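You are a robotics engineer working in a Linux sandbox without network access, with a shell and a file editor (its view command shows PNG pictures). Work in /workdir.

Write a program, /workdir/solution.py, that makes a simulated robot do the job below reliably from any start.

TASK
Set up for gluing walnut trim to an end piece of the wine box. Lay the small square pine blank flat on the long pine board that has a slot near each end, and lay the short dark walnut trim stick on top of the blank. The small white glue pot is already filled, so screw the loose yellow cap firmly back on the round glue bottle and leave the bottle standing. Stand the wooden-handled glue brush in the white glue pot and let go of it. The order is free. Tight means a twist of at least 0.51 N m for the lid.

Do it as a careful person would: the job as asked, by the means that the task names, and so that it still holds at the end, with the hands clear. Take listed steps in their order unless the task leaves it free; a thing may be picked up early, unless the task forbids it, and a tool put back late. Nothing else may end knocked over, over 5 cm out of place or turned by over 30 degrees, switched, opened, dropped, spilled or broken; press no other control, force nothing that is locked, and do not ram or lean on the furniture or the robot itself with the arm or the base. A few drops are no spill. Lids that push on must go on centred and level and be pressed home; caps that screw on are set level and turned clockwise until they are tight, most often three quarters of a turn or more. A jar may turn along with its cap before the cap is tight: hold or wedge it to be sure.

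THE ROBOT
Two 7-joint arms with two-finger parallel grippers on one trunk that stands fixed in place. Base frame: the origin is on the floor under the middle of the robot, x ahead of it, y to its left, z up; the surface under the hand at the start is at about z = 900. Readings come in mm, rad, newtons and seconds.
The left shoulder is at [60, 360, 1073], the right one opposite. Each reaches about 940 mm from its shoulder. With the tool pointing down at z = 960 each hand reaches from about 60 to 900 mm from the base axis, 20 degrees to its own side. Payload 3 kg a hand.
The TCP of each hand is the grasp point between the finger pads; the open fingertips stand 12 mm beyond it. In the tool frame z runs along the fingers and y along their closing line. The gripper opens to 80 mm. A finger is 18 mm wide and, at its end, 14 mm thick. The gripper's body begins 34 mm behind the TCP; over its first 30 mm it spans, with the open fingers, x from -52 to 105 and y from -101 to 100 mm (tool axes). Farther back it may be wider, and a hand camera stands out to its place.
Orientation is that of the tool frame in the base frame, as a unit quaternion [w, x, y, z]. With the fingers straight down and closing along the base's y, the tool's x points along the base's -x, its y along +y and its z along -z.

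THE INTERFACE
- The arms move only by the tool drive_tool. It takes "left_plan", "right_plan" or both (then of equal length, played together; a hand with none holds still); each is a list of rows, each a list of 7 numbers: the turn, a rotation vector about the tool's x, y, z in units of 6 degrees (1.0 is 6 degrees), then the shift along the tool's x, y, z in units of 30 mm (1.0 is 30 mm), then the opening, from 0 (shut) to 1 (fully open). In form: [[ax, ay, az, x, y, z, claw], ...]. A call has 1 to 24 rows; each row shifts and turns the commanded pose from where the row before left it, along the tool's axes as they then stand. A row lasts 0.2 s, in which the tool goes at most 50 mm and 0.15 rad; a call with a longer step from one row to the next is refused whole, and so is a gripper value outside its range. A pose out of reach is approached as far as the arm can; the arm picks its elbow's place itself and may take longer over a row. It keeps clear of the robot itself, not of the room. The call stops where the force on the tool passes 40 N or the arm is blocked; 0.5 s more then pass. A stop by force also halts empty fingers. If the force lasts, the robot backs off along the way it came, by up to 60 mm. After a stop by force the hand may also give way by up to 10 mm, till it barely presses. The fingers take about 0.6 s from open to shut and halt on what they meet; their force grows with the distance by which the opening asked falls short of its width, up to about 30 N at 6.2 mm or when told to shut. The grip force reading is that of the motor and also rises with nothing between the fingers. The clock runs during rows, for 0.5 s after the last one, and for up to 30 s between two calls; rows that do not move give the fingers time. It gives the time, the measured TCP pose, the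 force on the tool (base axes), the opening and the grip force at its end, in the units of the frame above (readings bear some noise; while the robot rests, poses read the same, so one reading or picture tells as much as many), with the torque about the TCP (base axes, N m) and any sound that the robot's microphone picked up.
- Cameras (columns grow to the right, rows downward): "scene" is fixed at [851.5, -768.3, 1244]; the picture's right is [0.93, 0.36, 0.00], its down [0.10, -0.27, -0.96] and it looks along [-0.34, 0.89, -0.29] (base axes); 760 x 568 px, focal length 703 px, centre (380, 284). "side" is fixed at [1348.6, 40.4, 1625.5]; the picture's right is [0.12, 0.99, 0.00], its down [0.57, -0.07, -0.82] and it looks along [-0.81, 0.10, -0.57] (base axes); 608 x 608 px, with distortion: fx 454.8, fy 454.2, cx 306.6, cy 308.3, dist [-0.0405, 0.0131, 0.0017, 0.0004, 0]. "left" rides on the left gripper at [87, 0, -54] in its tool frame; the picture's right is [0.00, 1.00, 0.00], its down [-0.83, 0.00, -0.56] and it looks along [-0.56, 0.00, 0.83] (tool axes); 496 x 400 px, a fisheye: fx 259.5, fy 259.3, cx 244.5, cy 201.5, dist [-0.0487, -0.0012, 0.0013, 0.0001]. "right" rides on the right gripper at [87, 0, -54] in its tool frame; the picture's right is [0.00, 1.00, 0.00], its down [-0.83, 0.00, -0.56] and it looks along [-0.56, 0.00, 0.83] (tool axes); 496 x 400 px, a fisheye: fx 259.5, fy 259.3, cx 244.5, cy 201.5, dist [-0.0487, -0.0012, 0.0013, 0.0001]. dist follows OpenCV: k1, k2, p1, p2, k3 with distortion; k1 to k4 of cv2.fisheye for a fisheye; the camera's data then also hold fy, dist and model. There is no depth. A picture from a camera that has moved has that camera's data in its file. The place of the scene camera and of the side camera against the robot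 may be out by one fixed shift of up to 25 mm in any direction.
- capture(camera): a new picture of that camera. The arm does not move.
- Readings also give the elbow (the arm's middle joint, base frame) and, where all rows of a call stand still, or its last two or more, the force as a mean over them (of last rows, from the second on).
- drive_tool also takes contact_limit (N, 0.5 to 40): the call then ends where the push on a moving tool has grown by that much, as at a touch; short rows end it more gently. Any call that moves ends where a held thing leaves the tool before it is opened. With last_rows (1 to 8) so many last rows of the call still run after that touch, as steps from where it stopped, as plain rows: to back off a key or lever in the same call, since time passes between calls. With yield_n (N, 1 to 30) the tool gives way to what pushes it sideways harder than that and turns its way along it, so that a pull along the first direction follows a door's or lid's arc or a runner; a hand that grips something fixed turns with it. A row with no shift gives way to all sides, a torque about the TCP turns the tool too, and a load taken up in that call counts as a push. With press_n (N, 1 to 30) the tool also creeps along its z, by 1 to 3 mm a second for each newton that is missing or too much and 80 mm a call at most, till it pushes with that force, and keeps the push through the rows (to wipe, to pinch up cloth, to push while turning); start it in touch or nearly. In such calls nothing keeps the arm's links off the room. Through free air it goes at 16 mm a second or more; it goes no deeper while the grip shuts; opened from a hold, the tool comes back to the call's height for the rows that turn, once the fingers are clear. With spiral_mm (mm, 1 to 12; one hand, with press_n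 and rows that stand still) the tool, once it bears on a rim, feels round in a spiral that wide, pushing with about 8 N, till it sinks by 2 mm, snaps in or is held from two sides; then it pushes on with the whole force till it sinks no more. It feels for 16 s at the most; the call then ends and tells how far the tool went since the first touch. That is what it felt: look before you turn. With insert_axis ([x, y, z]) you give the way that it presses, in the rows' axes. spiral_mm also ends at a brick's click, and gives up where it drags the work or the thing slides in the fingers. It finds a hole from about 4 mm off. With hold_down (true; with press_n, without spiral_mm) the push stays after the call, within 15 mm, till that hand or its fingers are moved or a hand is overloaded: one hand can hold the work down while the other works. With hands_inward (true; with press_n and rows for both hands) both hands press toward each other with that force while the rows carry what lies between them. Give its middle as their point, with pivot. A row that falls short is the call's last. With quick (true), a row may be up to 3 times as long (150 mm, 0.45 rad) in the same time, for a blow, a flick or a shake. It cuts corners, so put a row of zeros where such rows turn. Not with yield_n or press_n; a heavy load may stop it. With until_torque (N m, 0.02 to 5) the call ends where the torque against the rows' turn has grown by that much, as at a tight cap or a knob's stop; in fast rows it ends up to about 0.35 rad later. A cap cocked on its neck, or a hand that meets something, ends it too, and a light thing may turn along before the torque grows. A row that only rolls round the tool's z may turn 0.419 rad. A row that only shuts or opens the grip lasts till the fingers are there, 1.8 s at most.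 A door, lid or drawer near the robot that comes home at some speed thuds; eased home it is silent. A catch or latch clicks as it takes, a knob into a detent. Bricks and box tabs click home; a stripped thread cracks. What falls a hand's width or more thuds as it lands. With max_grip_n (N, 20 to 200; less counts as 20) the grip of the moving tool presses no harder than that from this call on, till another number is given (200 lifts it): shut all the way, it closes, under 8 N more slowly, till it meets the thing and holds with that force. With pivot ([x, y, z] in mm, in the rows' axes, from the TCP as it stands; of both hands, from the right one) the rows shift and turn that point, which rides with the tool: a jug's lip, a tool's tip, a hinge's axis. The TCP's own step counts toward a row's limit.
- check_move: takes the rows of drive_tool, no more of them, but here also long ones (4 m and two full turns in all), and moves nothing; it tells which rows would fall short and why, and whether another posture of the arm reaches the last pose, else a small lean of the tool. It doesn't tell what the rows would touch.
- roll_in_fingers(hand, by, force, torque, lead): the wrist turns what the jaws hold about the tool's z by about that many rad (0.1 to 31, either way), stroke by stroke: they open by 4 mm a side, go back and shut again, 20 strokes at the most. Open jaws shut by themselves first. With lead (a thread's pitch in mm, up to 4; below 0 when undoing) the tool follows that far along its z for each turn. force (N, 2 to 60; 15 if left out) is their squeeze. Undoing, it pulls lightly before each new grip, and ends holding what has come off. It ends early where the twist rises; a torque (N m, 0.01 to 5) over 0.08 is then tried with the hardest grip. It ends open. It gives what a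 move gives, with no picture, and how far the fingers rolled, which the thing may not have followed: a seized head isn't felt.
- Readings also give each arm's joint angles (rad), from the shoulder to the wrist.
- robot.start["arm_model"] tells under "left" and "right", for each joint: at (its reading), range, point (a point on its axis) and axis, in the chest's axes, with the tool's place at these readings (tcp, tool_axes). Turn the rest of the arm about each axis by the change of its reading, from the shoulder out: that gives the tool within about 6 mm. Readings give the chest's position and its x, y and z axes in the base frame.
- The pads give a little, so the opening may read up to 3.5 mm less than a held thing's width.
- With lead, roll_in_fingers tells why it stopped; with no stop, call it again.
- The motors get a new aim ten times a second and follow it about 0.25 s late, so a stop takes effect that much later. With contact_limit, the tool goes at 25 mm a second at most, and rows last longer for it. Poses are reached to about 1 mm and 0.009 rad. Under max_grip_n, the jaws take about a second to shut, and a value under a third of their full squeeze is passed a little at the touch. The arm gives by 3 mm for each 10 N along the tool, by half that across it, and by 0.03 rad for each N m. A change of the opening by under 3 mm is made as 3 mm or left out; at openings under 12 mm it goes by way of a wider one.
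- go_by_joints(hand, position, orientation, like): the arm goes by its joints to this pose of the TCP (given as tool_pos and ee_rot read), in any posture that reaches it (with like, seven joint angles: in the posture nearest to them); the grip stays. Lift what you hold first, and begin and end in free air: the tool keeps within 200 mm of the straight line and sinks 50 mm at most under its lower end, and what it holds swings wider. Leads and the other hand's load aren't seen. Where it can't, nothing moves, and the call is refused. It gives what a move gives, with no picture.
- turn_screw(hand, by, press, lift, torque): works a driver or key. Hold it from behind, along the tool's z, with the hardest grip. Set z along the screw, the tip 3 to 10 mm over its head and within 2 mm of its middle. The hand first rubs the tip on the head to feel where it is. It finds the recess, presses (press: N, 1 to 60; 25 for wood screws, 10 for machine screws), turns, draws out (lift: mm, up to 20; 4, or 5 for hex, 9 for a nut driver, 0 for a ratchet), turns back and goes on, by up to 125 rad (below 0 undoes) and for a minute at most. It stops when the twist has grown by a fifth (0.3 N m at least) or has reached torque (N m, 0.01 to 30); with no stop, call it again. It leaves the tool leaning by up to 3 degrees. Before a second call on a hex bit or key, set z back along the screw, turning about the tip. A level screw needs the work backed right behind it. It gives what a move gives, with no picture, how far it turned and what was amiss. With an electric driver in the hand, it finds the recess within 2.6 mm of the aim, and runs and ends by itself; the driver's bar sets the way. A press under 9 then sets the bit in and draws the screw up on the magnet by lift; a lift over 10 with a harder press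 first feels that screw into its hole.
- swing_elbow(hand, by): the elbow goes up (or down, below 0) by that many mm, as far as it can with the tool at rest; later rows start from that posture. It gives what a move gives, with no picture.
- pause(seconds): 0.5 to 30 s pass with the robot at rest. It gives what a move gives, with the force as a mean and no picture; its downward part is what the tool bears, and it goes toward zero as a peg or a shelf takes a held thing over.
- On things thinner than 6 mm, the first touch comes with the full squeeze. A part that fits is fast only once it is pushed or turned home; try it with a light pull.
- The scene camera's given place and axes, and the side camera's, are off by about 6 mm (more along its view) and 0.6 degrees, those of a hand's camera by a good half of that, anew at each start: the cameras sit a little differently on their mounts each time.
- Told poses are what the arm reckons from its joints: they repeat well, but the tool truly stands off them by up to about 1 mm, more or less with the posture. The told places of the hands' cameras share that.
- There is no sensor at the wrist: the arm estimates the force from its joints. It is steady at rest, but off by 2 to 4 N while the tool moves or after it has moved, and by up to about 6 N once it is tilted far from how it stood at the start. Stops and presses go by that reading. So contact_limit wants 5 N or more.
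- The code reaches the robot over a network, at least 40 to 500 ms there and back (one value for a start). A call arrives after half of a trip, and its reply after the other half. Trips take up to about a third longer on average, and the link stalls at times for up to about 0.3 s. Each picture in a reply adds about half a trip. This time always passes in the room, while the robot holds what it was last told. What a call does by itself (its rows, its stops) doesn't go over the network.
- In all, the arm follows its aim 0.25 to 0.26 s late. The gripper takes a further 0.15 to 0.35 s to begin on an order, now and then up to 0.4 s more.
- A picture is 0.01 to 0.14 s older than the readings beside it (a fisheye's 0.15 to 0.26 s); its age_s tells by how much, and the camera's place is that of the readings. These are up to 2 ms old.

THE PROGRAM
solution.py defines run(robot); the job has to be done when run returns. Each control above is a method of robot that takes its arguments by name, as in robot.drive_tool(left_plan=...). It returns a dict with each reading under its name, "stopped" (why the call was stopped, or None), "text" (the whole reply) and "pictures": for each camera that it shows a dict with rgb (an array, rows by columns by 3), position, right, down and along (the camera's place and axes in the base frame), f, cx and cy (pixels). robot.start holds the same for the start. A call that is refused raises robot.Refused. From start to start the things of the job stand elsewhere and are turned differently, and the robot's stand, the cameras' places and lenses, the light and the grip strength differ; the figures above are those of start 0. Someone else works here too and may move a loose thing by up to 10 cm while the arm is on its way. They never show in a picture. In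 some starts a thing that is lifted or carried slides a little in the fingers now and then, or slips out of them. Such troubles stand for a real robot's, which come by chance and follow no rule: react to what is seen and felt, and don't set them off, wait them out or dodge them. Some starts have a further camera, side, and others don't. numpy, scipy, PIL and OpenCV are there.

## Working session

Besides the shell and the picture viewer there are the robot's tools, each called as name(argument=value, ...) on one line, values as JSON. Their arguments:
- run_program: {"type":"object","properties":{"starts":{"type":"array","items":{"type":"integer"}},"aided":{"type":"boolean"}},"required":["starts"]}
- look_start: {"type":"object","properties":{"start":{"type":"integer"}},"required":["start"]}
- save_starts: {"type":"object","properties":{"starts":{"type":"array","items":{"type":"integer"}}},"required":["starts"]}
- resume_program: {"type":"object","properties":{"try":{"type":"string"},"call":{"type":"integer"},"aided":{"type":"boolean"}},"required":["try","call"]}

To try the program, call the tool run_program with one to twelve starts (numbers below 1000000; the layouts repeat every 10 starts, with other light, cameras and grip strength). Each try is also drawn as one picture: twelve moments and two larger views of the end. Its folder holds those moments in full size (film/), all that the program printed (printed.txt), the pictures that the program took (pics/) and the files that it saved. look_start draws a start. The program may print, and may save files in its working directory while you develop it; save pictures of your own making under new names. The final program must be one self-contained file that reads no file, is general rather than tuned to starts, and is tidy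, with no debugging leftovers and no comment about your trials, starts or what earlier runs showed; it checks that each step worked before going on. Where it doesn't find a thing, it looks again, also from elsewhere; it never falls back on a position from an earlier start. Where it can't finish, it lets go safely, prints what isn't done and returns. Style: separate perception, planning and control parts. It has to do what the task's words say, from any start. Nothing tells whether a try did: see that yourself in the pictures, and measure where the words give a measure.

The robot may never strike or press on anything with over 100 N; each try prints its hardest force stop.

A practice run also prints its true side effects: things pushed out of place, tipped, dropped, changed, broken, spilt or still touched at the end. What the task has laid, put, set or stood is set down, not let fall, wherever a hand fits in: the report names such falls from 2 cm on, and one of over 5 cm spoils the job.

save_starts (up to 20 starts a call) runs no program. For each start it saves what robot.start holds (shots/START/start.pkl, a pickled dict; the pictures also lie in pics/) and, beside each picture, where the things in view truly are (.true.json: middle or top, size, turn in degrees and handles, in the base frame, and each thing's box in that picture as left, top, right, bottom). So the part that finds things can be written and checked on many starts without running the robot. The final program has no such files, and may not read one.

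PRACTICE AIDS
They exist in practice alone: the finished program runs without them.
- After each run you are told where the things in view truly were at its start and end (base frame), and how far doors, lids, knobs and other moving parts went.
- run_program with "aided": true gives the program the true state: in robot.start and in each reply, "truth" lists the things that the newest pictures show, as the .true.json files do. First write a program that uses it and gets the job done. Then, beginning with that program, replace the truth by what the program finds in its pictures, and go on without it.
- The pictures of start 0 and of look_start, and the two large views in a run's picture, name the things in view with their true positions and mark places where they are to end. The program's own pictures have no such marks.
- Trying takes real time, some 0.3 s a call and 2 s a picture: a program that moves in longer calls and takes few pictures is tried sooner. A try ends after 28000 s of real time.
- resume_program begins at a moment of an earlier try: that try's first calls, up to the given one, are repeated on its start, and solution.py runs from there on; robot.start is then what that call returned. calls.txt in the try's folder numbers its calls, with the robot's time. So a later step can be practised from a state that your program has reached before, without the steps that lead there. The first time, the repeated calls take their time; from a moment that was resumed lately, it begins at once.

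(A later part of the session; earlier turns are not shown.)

```bash
cd /workdir/dev; cat p0_base.py p1_view.py p2_bench.py
```

```text
"""Sets up for gluing: blank on the board, trim on the blank, cap on the bottle, brush in the pot.

The file has four parts: perception (pictures to places), planning (places to motions),
control (motions to robot calls) and the job (the steps, their checks and retries).
Lengths are in mm, angles in degrees unless they are joint angles.
"""
import heapq
import itertools
from contextlib import contextmanager
from dataclasses import dataclass, field, replace
from functools import partial
from typing import Callable

import cv2
import numpy as np
from scipy import ndimage, optimize
from scipy.spatial.transform import Rotation

HANDS = ("left", "right")
UP = np.array([0.0, 0.0, 1.0])
BENCH = 900.0


class Trouble(Exception):
    """A step went otherwise than planned."""


def other(hand):
    return HANDS[1 - HANDS.index(hand)]


def unit(vector):
    return np.asarray(vector, float) / np.linalg.norm(vector)


def heading(degrees):
    return np.array([np.cos(np.radians(degrees)), np.sin(np.radians(degrees)), 0.0])


def bearing(vector):
    return float(np.degrees(np.arctan2(vector[1], vector[0])))


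def wrap(degrees, period=360.0):
    return (degrees + period / 2) % period - period / 2


def turn(axis, degrees):
    return Rotation.from_rotvec(unit(axis) * np.radians(degrees)).as_matrix()


def at_height(point, z):
    return np.array([point[0], point[1], z], float)


@dataclass(frozen=True)
class Pose:
    """A place and an orientation, whose axes are the columns of R."""
    p: np.ndarray
    R: np.ndarray

    @staticmethod
    def facing(point, z, x):
        z = unit(z)
        x = unit(x - z * (x @ z))
        return Pose(np.asarray(point, float), np.column_stack([x, np.cross(z, x), z]))

    @staticmethod
    def down(point, yaw, lean=0.0):
        """Fingers down, the camera looking towards `yaw`; `lean` swings the fingers to the camera's side."""
        return Pose(np.asarray(point, float), Pose.facing(point, -UP, -heading(yaw)).R @ turn([0, 1, 0], lean))

    def __matmul__(self, inner):
        return Pose(self.p + self.R @ inner.p, self.R @ inner.R)

    def inverse(self):
        return Pose(-self.R.T @ self.p, self.R.T)

    def carry(self, points):
        return np.asarray(points, float) @ self.R.T + self.p

    def local(self, points):
        return (np.asarray(points, float) - self.p) @ self.R

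    def shifted(self, by):
        return Pose(self.p + by, self.R)

    def raised(self, by):
        return self.shifted(UP * by)

    def backed(self, by):
        return self.shifted(-self.R[:, 2] * by)

    def swung(self, axis, degrees, about=None):
        about = self.p if about is None else about
        rotation = turn(axis, degrees)
        return Pose(about + rotation @ (self.p - about), rotation @ self.R)

    def gap(self, to):
        """The distance and the angle to another pose."""
        cosine = (np.trace(self.R.T @ to.R) - 1) / 2
        return float(np.linalg.norm(to.p - self.p)), float(np.degrees(np.arccos(np.clip(cosine, -1, 1))))

    def line_to(self, to, step, angle_step):
        """Evenly spaced poses from just after this one up to the other."""
        distance, angle = self.gap(to)
        count = max(1, int(np.ceil(max(distance / step, angle / angle_step))))
        shares = np.arange(1, count + 1) / count
        whole = Rotation.from_matrix(self.R.T @ to.R).as_rotvec()
        turns = Rotation.from_rotvec(shares[:, None] * whole).as_matrix()
        return [Pose(self.p + share * (to.p - self.p), self.R @ part) for share, part in zip(shares, turns)]


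# ---------------------------------------------------------------- perception: cameras

CAMERA = Pose.facing([87.0, 0.0, -54.0], [-0.559, 0.0, 0.829], np.array([0.0, 1.0, 0.0]))


def corners(low, high):
    return np.array(list(itertools.product(*zip(low, high))), float)


@dataclass(frozen=True)
class Grid:
    """Level square cells; an array on the grid is indexed [x, y]."""
    origin: np.ndarray
    cell: float
    shape: tuple

    @staticmethod
    def between(low, high, cell):
        low = np.floor(np.asarray(low[:2]) / cell) * cell
        return Grid(low, cell, tuple(np.ceil((np.asarray(high[:2]) - low) / cell).astype(int) + 1))

    @staticmethod
    def around(point, radius, cell):
        return Grid.between(np.asarray(point[:2]) - radius, np.asarray(point[:2]) + radius, cell)

    def points(self, z):
        xy = np.moveaxis(np.indices(self.shape, np.float32), 0, -1) * self.cell + self.origin.astype(np.float32)
        return np.dstack([xy, np.full(self.shape, z, np.float32)])

    def point(self, index, z=BENCH):
        return at_height(self.origin + np.asarray(index) * self.cell, z)

    def index(self, points):
        return (np.asarray(points)[..., :2] - self.origin) / self.cell

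    def read(self, array, points, outside=0.0):
        index = np.moveaxis(self.index(points), -1, 0)
        return ndimage.map_coordinates(array, index, order=0, cval=outside)


LIGHT, PINE, WALNUT, YELLOW, ORANGE, GREY = range(6)
CUE_SCALE = 2048


def ramp(values, start, end):
    return np.clip((values - start) / (end - start), 0, 1)


def colour_cues(rgb, clear):
    """Brightness and the likeness to five colours, all judged against the bench's wood in the same picture."""
    red, green, blue = np.moveaxis(np.log(cv2.GaussianBlur(rgb, None, 0.6) + 6), -1, 0)
    light, warmth, redness = (red + green) / 2, red - blue, red - green
    wood = clear & (warmth > 0.14) & (warmth < 0.5) & (light > 4.8)
    wood = wood if wood.sum() > 500 else clear
    light, warmth, redness = (plane - np.median(plane[wood]) for plane in (light, warmth, redness))
    return np.array([light,
                     light + 2 * warmth - redness,
                     ramp(-light, 0.15, 0.6) * (0.35 + 0.65 * ramp(redness, -0.01, 0.06)),
                     ramp(warmth - 2.5 * redness, 0.1, 0.45),
                     ramp(warmth, 0.08, 0.33) * ramp(redness, 0.02, 0.08) * ramp(light, -0.7, -0.4),
                     ramp(-warmth, 0.0, 0.4) * ramp(light, -0.8, -0.5)])


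class View:
    """One picture of a hand's fisheye camera. `mounts` holds each camera's offset from its told place."""

    def __init__(self, hand, picture, opening, mounts):
        self.hand, self.mounts = hand, mounts
        axes = np.column_stack([picture["right"], picture["down"], picture["along"]])
        self.told = Pose(np.array(picture["position"], float), Rotation.from_matrix(axes).as_matrix())
        self.focal = np.array([picture["f"], picture["fy"]], np.float32)
        self.middle = np.array([picture["cx"], picture["cy"]], np.float32)
        self.lens = np.array(picture["dist"], float)
        self.rgb = np.ascontiguousarray(picture["rgb"], np.uint8)
        self.clear = self.unhidden(opening)
        self.cues = (colour_cues(self.rgb.astype(np.float32), self.clear > 0) * CUE_SCALE).astype(np.int16)

    @property
    def pose(self):
        return self.told @ self.mounts[self.hand]

    def image_of(self, local):
        radius = np.hypot(local[..., 0], local[..., 1]) + 1e-6
        angle = np.arctan2(radius, local[..., 2])
        bent = angle * np.polyval([*self.lens[::-1], 1.0], np.minimum(angle, 1.5) ** 2)
        return (local[..., :2] * (bent / radius)[..., None] * self.focal + self.middle).astype(np.float32)

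    def project(self, points):
        return self.image_of(self.pose.local(points))

    def unhidden(self, opening):
        """The pixels inside the lens's circle that the gripper does not cover."""
        mask = np.zeros(self.rgb.shape[:2], np.uint8)
        cv2.circle(mask, tuple(int(v) for v in self.middle), int(1.02 * self.focal[0]), 1, -1)
        half = opening / 2
        for side in (np.array([1, 1, 1]), np.array([1, -1, 1])):
            tip = corners([-9, half, -10], [9, half + 16, 12]) * side
            root = corners([-10, half + 8, -36], [12, half + 31, -20]) * side
            for part in (tip, np.vstack([tip[::2], root])):
                cv2.fillConvexPoly(mask, cv2.convexHull(self.image_of(CAMERA.local(part)).astype(np.int32)), 0)
        body = self.image_of(CAMERA.local([[15, y, -34] for y in range(-120, 121, 10)]))
        cv2.fillPoly(mask, [np.vstack([body, [[2000, 2000], [-2000, 2000]]]).astype(np.int32)], 0)
        return cv2.erode(mask, cv2.getStructuringElement(cv2.MORPH_ELLIPSE, (21, 21)))

    def hide(self, points):
        """Leaves out the pixels covered by a body with these outer points."""
        hull = cv2.convexHull(self.project(points).astype(np.int32))
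        cv2.fillConvexPoly(self.clear, hull, 0)
        cv2.polylines(self.clear, [hull], True, 0, 12)

    def sample(self, points, cue=None):
        """The colours, or one cue, at these points in space, and whether they are seen."""
        pixels = self.project(points)
        flat = pixels.reshape(-1, pixels.shape[-2], 2)
        image, scale = (self.rgb, 1) if cue is None else (self.cues[cue], CUE_SCALE)
        values = cv2.remap(image, flat, None, cv2.INTER_LINEAR) / np.float32(scale)
        seen = cv2.remap(self.clear, flat, None, cv2.INTER_NEAREST) > 0
        return values.reshape(pixels.shape[:-1] + values.shape[2:]), seen.reshape(pixels.shape[:-1])


def grain(view, grid, fine=2.0, coarse=9.0):
    """The view laid on the bench's plane with only its local pattern left, and where it is seen."""
    rgb, seen = view.sample(grid.points(BENCH))
    weight = seen.astype(np.float32)
    light = np.log(rgb.mean(2) + 8) * weight

    def blurred(image, width):
        sigma = width / grid.cell
        return cv2.GaussianBlur(image, None, sigma) / (cv2.GaussianBlur(weight, None, sigma) + 1e-4)

    pattern = (blurred(light, fine) - blurred(light, coarse)) * weight
    return pattern / np.sqrt(blurred(pattern ** 2, coarse) + 0.006 ** 2), seen


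def shared_marks(first, second, patterns):
    """Pairs of places on the bench's plane at which two views show the same mark."""
    (grid_a, image_a, seen_a), (grid_b, image_b, seen_b) = patterns[first], patterns[second]
    half, slack, pairs = 14, 12, []
    for i, j in itertools.product(*(range(half, n - half, 20) for n in grid_a.shape)):
        k, l = np.round(grid_b.index(grid_a.point((i, j)))).astype(int)
        patch = np.s_[i - half:i + half + 1, j - half:j + half + 1]
        field_ = np.s_[k - half - slack:k + half + slack + 1, l - half - slack:l + half + slack + 1]
        if min(k, l) < half + slack or k + half + slack >= grid_b.shape[0] or l + half + slack >= grid_b.shape[1]:
            continue
        if not (seen_a[patch].all() and seen_b[field_].all()):
            continue
        score = cv2.matchTemplate(image_b[field_], image_a[patch], cv2.TM_CCOEFF_NORMED)
        m, n = np.unravel_index(score.argmax(), score.shape)
        if score[m, n] < 0.65 or not (0 < m < 2 * slack and 0 < n < 2 * slack):
            continue
        slopes = np.gradient(score[m - 1:m + 2, n - 1:n + 2])
        bend = -np.array([[*(np.diff(score[m - 1:m + 2, n], 2)), np.gradient(slopes[0], axis=1)[1, 1]],
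                          [np.gradient(slopes[0], axis=1)[1, 1], *(np.diff(score[m, n - 1:n + 2], 2))]])
        if np.linalg.eigvalsh(bend)[0] > 0.03:
            peak = np.array([m, n]) - slack + np.linalg.solve(bend, [slopes[0][1, 1], slopes[1][1, 1]])
            pairs.append((grid_a.point((i, j)), grid_b.point(np.array([k, l]) + peak)))
    return pairs


def calibrate(views, mounts):
    """Sets each camera's offset on its mount so that all views agree on the bench's grain."""
    patterns = []
    for view in views:
        grid = Grid.around(view.pose.p, 380, 2.0)
        patterns.append((grid, *grain(view, grid)))
    sights = []
    for pair in itertools.combinations(range(len(views)), 2):
        if np.linalg.norm(views[pair[0]].pose.p - views[pair[1]].pose.p) < 520:
            marks = shared_marks(*pair, patterns)
            if marks:
                sights.append([(views[n], views[n].pose.local(places)) for n, places in zip(pair, zip(*marks))])

    def offsets(numbers):
        return {hand: Pose(part[:3], Rotation.from_rotvec(part[3:] / 500).as_matrix())
                for hand, part in zip(HANDS, numbers.reshape(2, 6))}

    def misfit(numbers):
        trial = offsets(numbers)

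        def landing(view, rays):
            pose = view.told @ trial[view.hand]
            rays = rays @ pose.R.T
            return pose.p[:2] + rays[:, :2] * (BENCH - pose.p[2]) / rays[:, 2:]

        return np.concatenate([(landing(*a) - landing(*b)).ravel() for a, b in sights] + [numbers / 5])

    numbers = np.zeros(12)
    for scale in (4.0, 1.5, 0.6):
        numbers = optimize.least_squares(misfit, numbers, loss="cauchy", f_scale=scale).x
    mounts.update(offsets(numbers))
# ---------------------------------------------------------------- perception: the bench and its clutter

SURVEY_HEIGHT = 1340.0
TALLEST = 1225.0


def plane_warp(grid, eye, z, to_grid, to_eye):
    """The map between the cells in which two eyes, looking at the bench's plane, see a point at height z."""
    near = (eye[2] - z) / (eye[2] - BENCH)
    far = (to_eye[2] - BENCH) / (to_eye[2] - z)
    start = to_eye[:2] + (eye[:2] + (grid.origin - eye[:2]) * near - to_eye[:2]) * far
    scale, (row, column) = near * far * grid.cell / to_grid.cell, to_grid.index(start)
    return np.array([[scale, 0, column], [0, scale, row]])


def warped(image, warp, grid, border=0.0, flags=cv2.INTER_LINEAR):
    return cv2.warpAffine(image, warp, grid.shape[::-1], flags=flags | cv2.WARP_INVERSE_MAP, borderValue=border)


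def surface_heights(views):
    """Plane-sweep stereo: for each view, the greatest height at which each ray may meet a surface (NaN if unsure),
    and whether that height is the only one that fits."""
    eyes = [view.pose.p for view in views]
    grids = [Grid.around(eye, 440, 3.0) for eye in eyes]
    patterns = [grain(view, grid, 2.2, 10.0)[0] for view, grid in zip(views, grids)]
    levels = SURVEY_HEIGHT - 1 / (1 / (SURVEY_HEIGHT - BENCH) + 2.6e-5 * np.arange(-3, 80))
    results = []
    for eye, grid, pattern in zip(eyes, grids, patterns):
        gaps = np.linalg.norm(np.array(eyes) - eye, axis=1)
        partners = [n for n in np.argsort(gaps) if 60 < gaps[n] < 430][:7]
        scores = np.zeros((len(levels), *grid.shape), np.float32)
        for level, z in enumerate(levels):
            top = [np.zeros(grid.shape, np.float32) for _ in range(3)]
            for n in partners:
                partner = warped(patterns[n], plane_warp(grid, eye, z, grids[n], eyes[n]), grid)
                score = np.minimum(cv2.blur(pattern * partner, (11, 11)), 1.0)
                for rank in range(3):
                    top[rank], score = np.maximum(top[rank], score), np.minimum(top[rank], score)
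            scores[level] = sum(top) / 3 + 0.08 * (abs(z - BENCH) < 1)
        best, likeliest = scores.max(0), levels[scores.argmax(0)]
        highest = levels[::-1][(scores[::-1] > 0.75 * best).argmax(0)]
        sure = highest < likeliest + 10
        height = np.where(sure, likeliest, highest).astype(np.float32)
        height[(best < 0.42) | (height < BENCH - 7)] = np.nan
        results.append((eye, grid, height, np.where(sure, height, np.nan).astype(np.float32)))
    return results


@dataclass(frozen=True)
class Bench:
    """`front` lies on the front edge with x inward; `bare` and `heights` tell what stands in each cell."""
    front: Pose
    grid: Grid
    bare: np.ndarray
    heights: np.ndarray

    def depth(self, points):
        return (np.asarray(points) - self.front.p) @ self.front.R[:, 0]

    def whole(self, cell):
        top = self.grid.points(BENCH)[self.bare]
        return Grid.between(top.min(0) - 40, top.max(0) + 40, cell)


def front_edge(views, top):
    """The straight side of the bench's top that faces the robot, from points on the top."""
    def support(inward):
        depths = top @ heading(inward)
        nearest = np.percentile(depths, 0.3)
        return (depths < nearest + 25).sum() * (nearest > 0)

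    inward = max(range(-120, 121), key=support)
    frame = Pose(at_height(heading(inward) * np.percentile(top @ heading(inward), 0.3), BENCH), turn(UP, inward))
    reach = frame.local(top)
    along = np.arange(*np.percentile(reach[reach[:, 0] < 40, 1], [2, 98]), 8.0)
    across = np.arange(-30.0, 70.0)
    lines = frame.carry(np.dstack([*np.meshgrid(across, along), np.zeros((len(along), len(across)))]))
    found = []
    for view in views:
        rgb, seen = view.sample(lines)
        step = ndimage.gaussian_filter1d(rgb[..., 0] * 2 - rgb[..., 2], 1.5, axis=1, order=1)
        good = seen.all(1) & (np.linalg.norm((lines[:, 0] - view.pose.p)[:, :2], axis=1) < 380)
        found += zip(along[good], across[step.argmax(1)[good]])
    along, across = np.array(found).T
    line = [0.0, np.median(across)]
    for scale in (5.0, 1.0):
        line = optimize.least_squares(lambda k: np.polyval(k, along) - across, line, loss="cauchy", f_scale=scale).x
    return frame @ Pose(np.array([line[1], 0.0, 0.0]), turn(UP, -np.degrees(np.arctan(line[0]))))


def map_bench(views):
    """Carves away the space that rays pass through on their way to a surface; what is left may be solid."""
    surfaces = surface_heights(views)
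    eyes = np.array([eye for eye, *_ in surfaces])
    grid = Grid.between(eyes.min(0) - 400, eyes.max(0) + 400, 5.0)
    levels = np.arange(BENCH + 6, 1140, 6.0)
    passed, met = np.zeros((2, len(levels), *grid.shape), np.uint8)
    for eye, own_grid, *maps in surfaces:
        for level, z in enumerate(levels):
            warp = plane_warp(grid, UP * 1e9, z, own_grid, eye)
            highest, sure = (warped(heights, warp, grid, np.nan, cv2.INTER_NEAREST) for heights in maps)
            passed[level] += highest < z - 2
            met[level] += np.abs(sure - z) < 5
    free = passed >= 2
    heights = np.where(free.any(0), levels[free.argmax(0)] - 6, TALLEST)
    solid = (met >= 2) & (met > passed)
    heights = np.maximum(heights, (solid * levels[:, None, None]).max(0))
    bare = ndimage.binary_opening((heights == BENCH) & (passed[0] >= 2), iterations=2)
    if not bare.any():
        raise Trouble("the bench is not in sight")
    parts, _ = ndimage.label(bare | ndimage.binary_opening(heights < BENCH + 45, iterations=3))
    bare &= parts == np.bincount(parts[bare]).argmax()
    front = front_edge(views, grid.points(BENCH)[bare])
    return Bench(front, grid, bare & (front.local(grid.points(BENCH))[..., 0] > 0), heights)
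```

```bash
cd /workdir/dev; cat p3_things.py p4_body.py
```

```text
# ---------------------------------------------------------------- perception: the things of the job

SIZES = {"blank": (90.0, 100.0, 18.0), "board": (360.0, 100.0, 18.0), "trim": (110.0, 12.0, 10.0),
         "brush": (160.0, 19.0, 11.0), "bottle": (58.0, 58.0, 168.0), "cap": (40.0, 40.0, 20.0),
         "pot": (72.0, 72.0, 40.0), "capped bottle": (58.0, 58.0, 172.0), "upright brush": (24.0, 24.0, 160.0)}
ROUND = ("bottle", "cap", "pot", "capped bottle", "upright brush")
WIDTHS = {"blank": 18.0, "trim": 12.0, "brush": 14.0, "cap": 40.0, "bottle": 36.0, "capped bottle": 40.0}
POT_FLOOR = 4.0


@dataclass(frozen=True)
class Thing:
    """`foot` is the middle of the underside; the brush's yaw points to its bristles.

    `matches` tells how well each of the edges that were in view matched the pictures."""
    name: str
    foot: np.ndarray
    yaw: float = 0.0
    matches: tuple = ()

    @property
    def sighted(self):
        return len(self.matches) / len(OUTLINES[self.name])

    @property
    def score(self):
        return float(verdict(self.matches)) if self.matches else 0.0

    @property
    def size(self):
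        return np.array(SIZES[self.name])

    @property
    def frame(self):
        return Pose(self.foot, turn(UP, self.yaw))

    @property
    def top(self):
        return self.foot + UP * self.size[2]

    def distance(self, points):
        """From points to the thing's surface; below zero inside it."""
        beyond = np.abs(self.frame.local(points) - UP * self.size[2] / 2) - self.size / 2
        if self.name in ROUND:
            radial = np.linalg.norm((points - self.foot)[..., :2], axis=-1) - self.size[0] / 2
            beyond = np.stack([radial, beyond[..., 2]], -1)
        return np.linalg.norm(np.maximum(beyond, 0), axis=-1) + np.minimum(beyond.max(-1), 0)


@dataclass(frozen=True)
class Edge:
    """Points along an edge of a thing, in its frame; inside, `cue` is higher than outside by `contrast` at least.

    Where the side under the edge faces the camera and looks alike, the outline lies `drop` lower."""
    points: np.ndarray
    normals: np.ndarray
    cue: int
    contrast: float
    drop: float = 0.0


def straight(start, end, z, *looks):
    """The inside is on the left, seen from above."""
    start, end = at_height(start, z), at_height(end, z)
    count = int(np.clip(np.linalg.norm(end - start) / 7, 3, 14))
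    shares = (np.arange(count)[:, None] + 0.8) / (count + 0.6)
    return Edge(start + shares * (end - start), np.tile(unit(np.cross(end - start, UP)), (count, 1)), *looks)


def rectangle(first, last, width, z, *looks):
    ends = [(first, -width / 2), (last, -width / 2), (last, width / 2), (first, width / 2)]
    return [straight(a, b, z, *looks) for a, b in zip(ends, ends[1:] + ends[:1])]


def circle(radius, z, *looks):
    thirds = np.array([heading(angle) for angle in range(0, 360, 12)]).reshape(3, -1, 3)
    return [Edge(normals * radius + UP * z, normals, *looks) for normals in thirds]


OUTLINES = {
    "board": rectangle(-180, 180, 100, 18, LIGHT, 0.1)
    + [straight((x, -side), (x, side), 18, LIGHT, 0.12) for x, side in ((161, 30), (-161, -30))],
    "blank": rectangle(-45, 45, 100, 18, PINE, 0.12),
    "trim": rectangle(-55, 55, 12, 10, WALNUT, 0.55, 10)[::2] + rectangle(-55, 55, 12, 10, WALNUT, 0.28, 10)[1::2],
    "brush": rectangle(-80, 28, 14, 6, ORANGE, 0.5) + rectangle(28, 52, 19, 9, GREY, 0.25)[1::2],
    "bottle": circle(15.3, 168, LIGHT, -0.4),
    "cap": circle(19.6, 20, YELLOW, 0.5, 20),
    "capped bottle": circle(19.6, 172, YELLOW, 0.4, 20),
    "pot": circle(35.5, 40, GREY, 0.17)}
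HALF_TURN_ALIKE = ("board", "blank", "trim")
SURE = {"board": 0.7, "bottle": 0.7, "pot": 0.64, "cap": 0.6, "brush": 0.6, "trim": 0.74, "blank": 0.72, "capped bottle": 0.5}


def blend(views, points, cue, whole_rows=False):
    """A cue at points in space as the nearer views see it; NaN where none does."""
    total, weights = np.zeros((2, *points.shape[:-1]), np.float32)
    for view in views:
        total, weights = add_sight(total, weights, view, points, cue, whole_rows)
    return np.where(weights > 0, total / np.maximum(weights, 1e-12), np.nan)


def add_sight(total, weights, view, points, cue, whole_rows):
    values, seen = view.sample(points, cue)
    rays = view.pose.p - points
    weight = seen * (rays[..., 2] * 200 / (rays ** 2).sum(-1)) ** 3
    if whole_rows:
        weight = np.broadcast_to(weight.min(1, keepdims=True), weight.shape)
    return total + weight * values, weights + weight


def verdict(edge_scores):
    """One score from those of the edges: the weakest counts as much as all the others."""
    return (np.mean(edge_scores, 0) + np.min(edge_scores, 0)) / 2


def candidates(views, name, grid, base):
    """The places on the grid where the thing's outline fits, the best first."""
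    edges = OUTLINES[name]
    planes = {}
    for key in {(edge.cue, edge.points[0, 2]) for edge in edges}:
        plane = blend(views, grid.points(base + key[1]), key[0]).astype(np.float32)
        planes[key] = np.pad(plane, 90, constant_values=np.nan)

    def shifted(plane, point):
        i, j = np.round(point[:2] / grid.cell).astype(int) + 90
        return plane[i:i + grid.shape[0], j:j + grid.shape[1]]

    period = 180 if name in HALF_TURN_ALIKE else 360
    best, yaws = np.full((2, *grid.shape), -1.0)
    for yaw in [0] if name in ROUND else np.arange(0, period, 450 / SIZES[name][0]):
        scores, R = [], turn(UP, yaw)
        for edge in edges:
            plane = planes[edge.cue, edge.points[0, 2]]
            steps = [(shifted(plane, point - 3 * normal) - shifted(plane, point + 3 * normal)) / edge.contrast
                     for point, normal in zip(edge.points @ R.T, edge.normals @ R.T)]
            scores.append(np.nan_to_num(np.clip(steps, -0.5, 1), nan=0.3).mean(0))
        score = verdict(scores)
        yaws[score > best] = yaw
        best = np.maximum(best, score)
    peaks = np.argwhere(best == ndimage.maximum_filter(best, 9))
    peaks = sorted(map(tuple, peaks), key=lambda peak: -best[peak])[:300]
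    return [Thing(name, grid.point(peak, base), yaws[peak]) for peak in peaks]


def profiles(views, thing, offsets):
    """For each edge, its cue across each of its points, in units of its contrast; NaN where it is hidden."""
    frame, found = thing.frame, []
    for edge in OUTLINES[thing.name]:
        points, normals = frame.carry(edge.points), edge.normals @ frame.R.T
        total, weights = np.zeros((2, len(points), len(offsets)))
        for view in views:
            facing = ((view.pose.p - points) * normals).sum(1) > 0
            lines = (points - UP * edge.drop * facing[:, None])[:, None] + offsets[:, None] * normals[:, None]
            total, weights = add_sight(total, weights, view, lines, edge.cue, True)
        found.append(np.where(weights > 0, total / np.maximum(weights, 1e-12), np.nan) / edge.contrast)
    return found


def fit(views, thing, reach=5.0):
    """Moves a thing by up to `reach` until its outline lies on the pictures' edges, and scores the match."""
    edges = OUTLINES[thing.name]
    points, normals = (np.vstack(part) for part in zip(*((edge.points, edge.normals) for edge in edges)))
    arm = np.linalg.norm(points[:, :2], axis=1).max()
    levers = np.column_stack([normals[:, :2], np.cross(points, normals)[:, 2] / arm])
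    for span in (reach, reach / 3, 0.6):
        offsets = np.arange(-2 * span - 3, 2 * span + 3.01, 0.25)
        slope = -ndimage.gaussian_filter1d(np.vstack(profiles(views, thing, offsets)), 4, axis=1, order=1) * 16
        merit = np.nan_to_num(slope / (1 + np.abs(slope)))
        steps = np.linspace(-span, span, 13)
        moves = np.array(list(itertools.product(steps, steps, [0] if thing.name in ROUND else steps)))
        across = (moves @ levers.T - offsets[0]) / 0.25
        rows = np.broadcast_to(np.arange(len(points)), across.shape)
        x, y, spin = moves[ndimage.map_coordinates(merit, [rows, across], order=1).sum(1).argmax()]
        thing = replace(thing, foot=thing.frame.carry([x, y, 0]), yaw=thing.yaw + np.degrees(spin / arm))
    steps = [np.clip(profile[:, 0] - profile[:, 1], -0.5, 1) for profile in profiles(views, thing, np.array([-2.2, 2.2]))]
    seen = [step[np.isfinite(step)] for step in steps]
    return replace(thing, matches=tuple(step.mean() for step in seen if len(step) > 1))


def certain(thing, margin=0.0):
    return thing.sighted > 0.65 and thing.score >= SURE[thing.name] + margin


def supports(things, thing):
    """The flat things under a thing's middle that it could rest on."""
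    flat = {"board": (), "blank": ("board",)}.get(thing.name, ("board", "blank"))
    return tuple(name for name in flat
                 if name in things and things[name].distance(at_height(thing.foot, things[name].top[2] - 1)) < 0)


def plausible(thing, others, bench):
    """Whether the thing would rest on something there, without being inside another."""
    level = max([BENCH] + [others[name].top[2] for name in supports(others, thing)])
    beside = [each for each in others.values() if each.top[2] > level + 2 and each.foot[2] < thing.top[2] - 2]
    return (abs(level - thing.foot[2]) < 2 and bench.depth(thing.foot) > 0
            and all(each.distance(at_height(thing.foot, each.foot[2] + 5)) > thing.size[:2].min() / 2 - 8 for each in beside))


def search(views, name, grid, others, bench):
    """The best match for a thing anywhere on the grid, on the bench or on the flat things among the others."""
    flat = [others[each] for each in ("board", "blank") if each in others and name in WIDTHS]
    found = [Thing(name, np.zeros(3))]
    for base in {BENCH} | {each.top[2] for each in flat}:
        guesses = (guess for guess in candidates(views, name, grid, base) if plausible(guess, others, bench))
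        found += [fit(views, guess) for guess in itertools.islice(guesses, 6)]
    return max(found, key=lambda thing: thing.score * (thing.sighted > 0.65))


def handle_shows(view, pot):
    """Whether the brush's handle rises straight out of the pot, as a bar of its colour."""
    sideways = unit(np.cross(UP, view.pose.p - pot.foot))
    across, heights = np.meshgrid(np.arange(-36.0, 37.0), np.arange(70.0, 155.0, 3.0))
    colour, seen = view.sample(pot.foot + across[..., None] * sideways + heights[..., None] * UP, ORANGE)
    rows = seen.all(1)
    if rows.sum() < 12:
        return False
    bar = ndimage.uniform_filter1d(colour[rows], 7, axis=1)
    contrast = np.clip((bar[:, 14:-14] - np.maximum(bar[:, :-28], bar[:, 28:])) / 0.4, 0, 1)
    return contrast.mean(0).max() > 0.5
# ---------------------------------------------------------------- planning: the robot's body

def box_skin(low, high, spacing):
    """Points all over the faces of a box."""
    ticks = [np.linspace(a, b, int(np.ceil((b - a) / spacing)) + 1) for a, b in zip(low, high)]
    points = np.array(list(itertools.product(*ticks)))
    return points[((points == low) | (points == high)).any(1)]


def with_radius(points, radius):
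    return np.column_stack([points, np.full(len(points), float(radius))])


PALM = with_radius(np.vstack([
    box_skin([-20, -100, -50], [20, 100, -34], 22), box_skin([-30, -100, -100], [30, 100, -62], 30),
    box_skin([-52, -20, -82], [-32, 20, -46], 22), box_skin([80, -13, -76], [106, 13, -44], 16),
    box_skin([-22, -88, -150], [22, 88, -120], 45), np.linspace([30, 0, -90], [80, 0, -62], 4)]), 2)
FINGER = np.vstack([box_skin([-9, 0, -8], [9, 14, 12], 10), corners([-10, 8, -30], [10, 26, -20])])
SLACK = 0.15


def hand_balls(opening):
    """The gripper as balls (x, y, z, radius) in the tool frame."""
    finger = FINGER + [0, opening / 2, 0]
    return np.vstack([PALM, with_radius(finger, 0), with_radius(finger * [1, -1, 1], 0)])


def angle_about(axis, start, end):
    """The turn about an axis that brings one direction nearest to another."""
    return np.arctan2(np.cross(start, end) @ axis, (start * end).sum(-1) - (start @ axis) * (end @ axis))


def two_turns(outer, inner, start, end, side):
    """The turns about two crossed axes that bring one direction to another; `side` picks one of the two pairs."""
    kept = (end @ outer)[..., None] * outer + (start @ inner)[..., None] * inner
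    spare = (start ** 2).sum(-1) - (kept ** 2).sum(-1)
    middle = kept + (side * np.sqrt(np.where(spare > 0, spare, np.nan)))[..., None] * np.cross(outer, inner)
    return angle_about(outer, middle, end), angle_about(inner, start, middle)


class Arm:
    """Kinematics of one arm, for many postures at once, and its links as balls."""

    def __init__(self, model, chest):
        self.at = np.array(model["at"])
        self.low, self.high = np.array(model["range"]).T
        self.points = chest.carry(model["point"])
        self.axes = np.array([chest.R @ unit(axis) for axis in model["axis"]])
        self.tool = chest @ Pose(np.array(model["tcp"]), Rotation.from_matrix(np.array(model["tool_axes"]).T).as_matrix())
        self.skews = np.array([np.cross(np.eye(3), axis) for axis in self.axes])
        self.shoulder = self.points[0]
        self.links, self.balls = self.link_balls()

    def link_balls(self):
        shoulder, _, upper, elbow, wrist, _, flange = self.points
        _, pitch, _, bend, twist, flex, _ = self.axes
        fore = twist * np.sign(twist @ (wrist - elbow))
        flex = flex * -np.sign(shoulder[1])
        back = -self.tool.R[:, 2]
        rods = [(0, shoulder - 330 * UP, shoulder - 120 * UP, 78),
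                (1, shoulder - 65 * pitch, shoulder + 65 * pitch, 68),
                (2, shoulder, upper, 66),
                (3, elbow - 55 * bend, elbow + 55 * bend, 62),
                (4, wrist - 370 * fore, wrist - 240 * fore, 62),
                (5, wrist - 220 * fore + 40 * flex, wrist - 130 * fore + 85 * flex, 45),
                (5, wrist - 130 * fore + 85 * flex, wrist + 75 * flex, 50),
                (6, wrist - 10 * flex, wrist + 20 * flex, 54),
                (6, flange + 35 * back, flange + 150 * back, 52)]
        links, balls = [], []
        for link, start, end, radius in rods:
            count = int(np.ceil(np.linalg.norm(end - start) / 45)) + 1
            links += [link] * count
            balls.append(with_radius(np.linspace(start, end, count), radius))
        return np.array(links), np.vstack(balls)

    def spin(self, joint, angles):
        skew, angles = self.skews[joint], angles[:, None, None]
        return np.eye(3) + np.sin(angles) * skew + (1 - np.cos(angles)) * (skew @ skew)

    def frames(self, postures):
        """How each link has turned and shifted since the model's posture."""
        turns = np.tile(np.eye(3), (len(postures), 8, 1, 1))
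        shifts = np.zeros((len(postures), 8, 3))
        for i, point in enumerate(self.points):
            turns[:, i + 1] = turns[:, i] @ self.spin(i, postures[:, i] - self.at[i])
            shifts[:, i + 1] = shifts[:, i] + (turns[:, i] - turns[:, i + 1]) @ point
        return turns, shifts

    def tools(self, turns, shifts):
        return turns[:, 7] @ self.tool.p + shifts[:, 7], turns[:, 7] @ self.tool.R

    def pose(self, posture):
        p, R = self.tools(*self.frames(posture[None]))
        return Pose(p[0], R[0])

    def link_centres(self, turns, shifts):
        return np.einsum("nkij,kj->nki", turns[:, self.links], self.balls[:, :3]) + shifts[:, self.links]

    def slack(self, postures):
        """How far the joints are from their stops."""
        return np.minimum(postures - self.low, self.high - postures).min(-1)

    def postures(self, pose):
        """Postures that give a pose, in closed form, for settings of the last joint all over its range."""
        shoulder, _, _, elbow, wrist, _, flange = self.points
        settings = np.arange(self.low[6], self.high[6], 0.1) - self.at[6]
        roll, wrist_side, shoulder_side = np.array(list(itertools.product(settings, (1, -1), (1, -1)))).T
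        whole = pose @ self.tool.inverse()
        sixth = whole.R @ self.spin(6, -roll)
        reach = whole.carry(flange) + sixth @ (wrist - flange) - shoulder
        fore, upper = wrist - elbow, shoulder - elbow
        cosine = (fore @ fore + upper @ upper - (reach ** 2).sum(1)) / (2 * np.linalg.norm(fore) * np.linalg.norm(upper))
        folded = angle_about(self.axes[3], fore, upper)
        bend = folded - np.sign(folded) * np.arccos(np.where(np.abs(cosine) < 1, cosine, np.nan))
        twist, flex = two_turns(*self.axes[4:6], -np.einsum("nji,nj->ni", sixth, reach), self.spin(3, -bend) @ upper - fore, wrist_side)
        third = sixth @ self.spin(5, -flex) @ self.spin(4, -twist) @ self.spin(3, -bend)
        slew, lift = two_turns(*self.axes[:2], self.axes[2], third @ self.axes[2], shoulder_side)
        swivel = angle_about(self.axes[2], self.axes[3], self.spin(1, -lift) @ self.spin(0, -slew) @ third @ self.axes[3])
        middle = (self.low + self.high) / 2
        postures = middle + wrap(self.at + np.column_stack([slew, lift, swivel, bend, twist, flex, roll]) - middle, 2 * np.pi)
        return postures[self.slack(postures) > SLACK]

    def solve(self, places, axes, postures, rounds):
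        """Follows the tool to nearby poses with the least joint motion, as the robot does; also gives the error left."""
        for left in range(rounds, -1, -1):
            turns, shifts = self.frames(postures)
            p, R = self.tools(turns, shifts)
            twist = np.cross(R, axes, axis=1).sum(2) / 2
            error = np.hstack([(places - p) / 300, twist])
            if not left:
                return postures, 300 * np.linalg.norm(error, axis=1)
            spins = np.einsum("nkij,kj->nki", turns[:, :7], self.axes)
            levers = p[:, None] - np.einsum("nkij,kj->nki", turns[:, :7], self.points) - shifts[:, :7]
            jacobian = np.concatenate([np.cross(spins, levers) / 300, spins], 2)
            normal = jacobian.transpose(0, 2, 1) @ jacobian + 0.002 * np.eye(6)
            step = (jacobian @ np.linalg.solve(normal, error[..., None]))[..., 0]
            step *= np.minimum(1, 0.4 / (np.abs(step).max(1, keepdims=True) + 1e-9))
            postures = np.clip(postures + step, self.low + 0.04, self.high - 0.04)


STAND = with_radius(np.linspace([-190, 0, 760], [-190, 0, 1600], 21), 45)
```

```bash
cd /workdir/dev; cat p5_plan.py
```

```text
# ---------------------------------------------------------------- planning: free space and motions

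HAND_HULL = np.array([[0, 62, -68, 48], [0, -62, -68, 48], [-8, 0, -68, 52], [90, 0, -60, 26],
                      [0, 34, -10, 30], [0, -34, -10, 30]], float)
NO_LOAD = np.zeros((0, 4))
ROOMY, LEEWAY = 30.0, 3.0
KEY_STOPS = ("grip", "touch", "set", "end", "wound")


def distance_field(heights, cell, levels):
    """The distance to the nearest of some columns, over each cell at each level."""
    distances = np.full((len(levels), *heights.shape), 1000, np.float32)
    for first, level in enumerate(levels):
        across = cv2.distanceTransform((heights < level).astype(np.uint8), cv2.DIST_L2, cv2.DIST_MASK_PRECISE)
        for z, layer in zip(levels[first:], distances[first:]):
            np.minimum(layer, np.hypot(np.minimum(across, 1000) * cell, z - level), out=layer)
    return distances


class Space:
    """Distances to the bench, to its clutter and to the things of the job."""

    def __init__(self, bench=None, things=()):
        self.bench, self.things = bench, dict(things)
        if bench is not None:
            cells = bench.grid.points(BENCH)
            along = bench.front.local(cells)[..., 1]
            ends = along[bench.bare].min() + 10, along[bench.bare].max() - 10
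            self.clutter = np.where((bench.depth(cells) > 25) & (along > ends[0]) & (along < ends[1]), bench.heights, BENCH)
            for thing in self.things.values():
                self.clutter[thing.distance(cells + UP * (thing.foot[2] - BENCH)) < 25] = BENCH
            self.clutter = ndimage.grey_opening(self.clutter * (self.clutter > BENCH + 6), 3)
            parts, _ = ndimage.label(self.clutter)
            self.clutter = ndimage.grey_dilation(self.clutter * (np.bincount(parts.ravel())[parts] > 20), 3) + 3
            self.field = distance_field(self.clutter, bench.grid.cell, np.arange(BENCH + 5, TALLEST + 60, 10.0))

    @contextmanager
    def supposing(self, **things):
        """Lets plans be tried as if things stood elsewhere, or were gone."""
        known = self.things
        self.things = {name: thing for name, thing in (known | things).items() if thing is not None}
        try:
            yield
        finally:
            self.things = known

    def to_bench(self, points):
        if self.bench is None:
            return points[..., 2] - TALLEST + ROOMY
        above, before = points[..., 2] - BENCH, -self.bench.depth(points)
        outside = np.hypot(np.maximum(above, 0), np.maximum(before, 0))
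        return np.minimum(outside + np.minimum(np.maximum(above, before), 0), points[..., 2] - 745)

    def to_clutter(self, points):
        if self.bench is None:
            return np.full(points.shape[:-1], np.inf)
        index = np.moveaxis(self.bench.grid.index(points), -1, 0)
        level = (points[..., 2] - BENCH - 5) / 10
        above = np.maximum(level - len(self.field) + 1, 0) * 10
        return ndimage.map_coordinates(self.field, [level, *index], order=1, mode="nearest") - 5 + above

    def room(self, points, radii, touching=()):
        """The least gap between balls and anything that stands on the bench."""
        gaps = self.to_clutter(points)
        for name, thing in self.things.items():
            if name not in touching:
                gaps = np.minimum(gaps, thing.distance(points))
        return (gaps - radii).min(-1)


@dataclass(frozen=True)
class Balls:
    """An obstacle of rows (x, y, z, radius)."""
    rows: np.ndarray

    def distance(self, points):
        return (np.linalg.norm(points[..., None, :] - self.rows[:, :3], axis=-1) - self.rows[:, 3]).min(-1)


@dataclass(frozen=True)
class Stop:
    """A pose that the tool goes to in a straight line, with this opening, this load and these contacts allowed."""
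    pose: Pose
    opening: float = 80.0
    touching: tuple = ()
    load: np.ndarray = field(default_factory=lambda: NO_LOAD)


@dataclass(frozen=True)
class Plan:
    """One way of doing a step. `draft` gives its named stops from the things' places as then known, or None.

    `detours` are further arguments for the draft, each with its cost, that change only the way between the key stops."""
    hand: str
    draft: partial
    cost: float = 0.0
    detours: tuple = ()
    stops: dict = None
    postures: dict = None

    def __getitem__(self, name):
        return self.stops[name].pose


def placed(balls, places, axes):
    return balls[:, :3] @ axes.transpose(0, 2, 1) + places[:, None]


def stacked(poses):
    return np.array([pose.p for pose in poses]), np.array([pose.R for pose in poses])


class Planner:
    """Tries plans against the arms' reach and the space, and finds routes between postures."""

    def __init__(self, arms):
        self.arms, self.space = arms, Space()
        self.random = np.random.default_rng(0)

    def body(self, hand, posture):
        """The whole arm as balls."""
        arm = self.arms[hand]
        frames = arm.frames(posture[None])
        centres = np.vstack([arm.link_centres(*frames)[0], placed(HAND_HULL, *arm.tools(*frames))[0]])
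        return np.column_stack([centres, np.concatenate([arm.balls[:, 3], HAND_HULL[:, 3]])])

    def tool_room(self, places, axes, stop):
        """For each pose, the gap of the hand and its load to the things, and the hand's gap to the bench."""
        hand = hand_balls(stop.opening)
        balls = np.vstack([hand, stop.load])
        points = placed(balls, places, axes)
        to_bench = (self.space.to_bench(points[:, :len(hand)]) - hand[:, 3]).min(1)
        return self.space.room(points, balls[:, 3], stop.touching), to_bench

    def arm_room(self, hand, postures, others):
        """For each posture, the arm's spare gap to the space, to its own base and to the balls `others`."""
        arm = self.arms[hand]
        frames = arm.frames(postures)
        centres, radii = arm.link_centres(*frames), arm.balls[:, 3]
        upper, lower, wrist = arm.links >= 2, arm.links >= 3, arm.links >= 5
        room = np.minimum(self.space.room(centres[:, upper], radii[upper]),
                          (self.space.to_bench(centres[:, lower]) - radii[lower]).min(1))
        hull = placed(HAND_HULL, *arm.tools(*frames))

        def apart(mine, theirs, their_radii):
            points = np.hstack([centres[:, mine], hull])
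            gaps = np.linalg.norm(points[:, :, None] - theirs[..., None, :, :], axis=-1) - their_radii
            return (gaps.min(2) - np.concatenate([radii[mine], HAND_HULL[:, 3]])).min(1)

        others = np.vstack([others, STAND])
        own = apart(wrist, centres[:, ~lower], radii[~lower])
        return np.minimum(room - 12, np.minimum(apart(lower, others[:, :3], others[:, 3]), own) - 22)

    def trace(self, plan, leeway):
        """The plan's poses, the index of each stop among them and the hand's least gap; None if it collides."""
        stops = list(plan.stops.values())
        poses, marks, least = [], [], np.inf
        for before, stop in zip([None] + stops, stops):
            leg = before.pose.line_to(stop.pose, 30, 12) if before else [stop.pose]
            room, to_bench = self.tool_room(*stacked(poses[-1:] + leg), stop)
            if min(room.min(), to_bench.min()) < -leeway:
                return None
            poses, least = poses + leg, min(least, room.min())
            marks.append(len(poses) - 1)
        return poses, marks, least

    def follow(self, hand, traced, posture, others, anew):
        """The traced plans that the arm can follow, each with its best postures."""
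        arm, leeway = self.arms[hand], 0.0 if anew else LEEWAY
        length = max(len(poses) for _, poses, *_ in traced)
        tracks = [stacked(poses + poses[-1:] * (length - len(poses))) for _, poses, *_ in traced]
        places, axes = (np.array(part) for part in zip(*tracks))
        seeds = [arm.postures(poses[0]) if anew else posture[None] for _, poses, *_ in traced]
        seeds = [each[np.argsort(-arm.slack(each))[:24]] for each in seeds]
        owner = np.repeat(np.arange(len(traced)), [len(each) for each in seeds])
        ways = np.vstack(seeds)[:, None]
        rooms = np.array([least for *_, least in traced])[owner]
        for step in range(length):
            now, error = arm.solve(places[owner, step], axes[owner, step], ways[:, -1], 3)
            good = (error < 3) & (arm.slack(now) > SLACK - leeway / 40) & (np.abs(now - ways[:, -1]).max(1) < 0.6)
            owner, rooms, ways = owner[good], rooms[good], np.hstack([ways, now[:, None]])[good]
            if len(owner) and (step % 2 == 0 or step == length - 1):
                rooms = np.minimum(rooms, self.arm_room(hand, ways[:, -1], others) + 3 * leeway)
                owner, rooms, ways = (each[rooms > -leeway] for each in (owner, rooms, ways))
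        costs = (0.25 * np.abs(ways[:, 1] - posture).max(1) + 0.15 * np.abs(ways[:, 1, 2])
                 + 5 * np.maximum(0.4 - arm.slack(ways[:, 1:]).min(1), 0) + 3 * np.maximum(1 - rooms / ROOMY, 0) ** 2)
        plans = []
        for index in np.unique(owner):
            plan, _, marks, _ = traced[index]
            best = np.flatnonzero(owner == index)[costs[owner == index].argmin()]
            plans.append(replace(plan, cost=plan.cost + costs[best], postures=dict(zip(plan.stops, ways[best, 1:][marks]))))
        return plans

    def attains(self, hand, stop, others):
        """Whether any posture puts the tool at a stop without a collision."""
        postures = self.arms[hand].postures(stop.pose)
        return (len(postures) > 0 and np.min(self.tool_room(*stacked([stop.pose]), stop)) >= 0
                and self.arm_room(hand, postures, others).max() > 0)

    def promising(self, plans, bodies):
        """Yields drafted plans, the cheapest first, leaving out those with a key stop that cannot be attained."""
        known, order = {}, itertools.count()

        def attained(hand, stop):
            key = hand, stop.opening, stop.pose.p.round().tobytes(), stop.pose.R.round(2).tobytes()
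            if key not in known:
                known[key] = self.attains(hand, stop, bodies[other(hand)])
            return known[key]

        queue = sorted((plan.cost, next(order), plan) for plan in plans)
        while queue:
            plan = heapq.heappop(queue)[2]
            stops = plan.draft()
            if stops and all(attained(plan.hand, stops[name]) for name in KEY_STOPS if name in stops):
                for arguments, cost in plan.detours:
                    detour = Plan(plan.hand, partial(plan.draft, *arguments), plan.cost + cost)
                    heapq.heappush(queue, (detour.cost, next(order), detour))
                yield replace(plan, stops=stops)

    def feasible(self, plans, postures, bodies):
        """Yields the plans that work from some posture, the better ones first."""
        traces = ((plan, self.trace(plan, 0.0)) for plan in itertools.islice(self.promising(plans, bodies), 1200))
        traced = itertools.islice(((plan, *trace) for plan, trace in traces if trace), 400)
        good = []
        while batch := list(itertools.islice(traced, 25)):
            for hand in HANDS:
                own = [entry for entry in batch if entry[0].hand == hand]
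                good += self.follow(hand, own, postures[hand], bodies[other(hand)], True) if own else []
            good.sort(key=lambda plan: plan.cost)
            while good and good[0].cost < batch[-1][0].cost + 2.2:
                yield good.pop(0)
        yield from good

    def passable(self, hand, stops, posture, others):
        """Whether the arm can go through these stops from its posture; under way, it gets some leeway."""
        plan = Plan(hand, None, stops=stops)
        trace = self.trace(plan, LEEWAY)
        return bool(trace and self.follow(hand, [(plan, *trace)], posture, others, False))

    def route(self, hand, start, goal, stop, others):
        """Postures to pass on the way from start to goal, keeping well clear of everything."""
        arm = self.arms[hand]

        def gaps(postures):
            room, to_bench = self.tool_room(*arm.tools(*arm.frames(postures)), replace(stop, touching=()))
            return np.minimum(np.minimum(room, to_bench), self.arm_room(hand, postures, others) + 12)

        ends = gaps(np.array([start, goal]))

        def clear(a, b):
            line = np.linspace(a, b, int(np.abs(b - a).max() / 0.09) + 2)
            allowed = [gap - 3 + 60 * np.abs(line - end).max(1) for gap, end in zip(ends, (start, goal))]
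            return (gaps(line) > np.minimum(np.minimum(*allowed), ROOMY + 10)).all()

        if clear(start, goal):
            return [goal]
        vias = self.random.normal(start + self.random.random((300, 1)) * (goal - start), [0.4, 0.3, 0.4, 0.3, 0.9, 0.4, 1.0])
        vias = np.clip(vias - [0, 0.25, 0, 0, 0, 0, 0], arm.low + SLACK, arm.high - SLACK)
        vias = sorted(vias[gaps(vias) > 2 * ROOMY], key=lambda via: np.linalg.norm(via - start) + np.linalg.norm(via - goal))
        outward, inward = [], []
        for via in vias[:80]:
            out, back = clear(start, via), clear(via, goal)
            if out and back:
                return [via, goal]
            outward, inward = outward + [via] * int(out), inward + [via] * int(back)
        for first, second in itertools.product(outward[:10], inward[:10]):
            if clear(first, second):
                return [first, second, goal]
        return None
```

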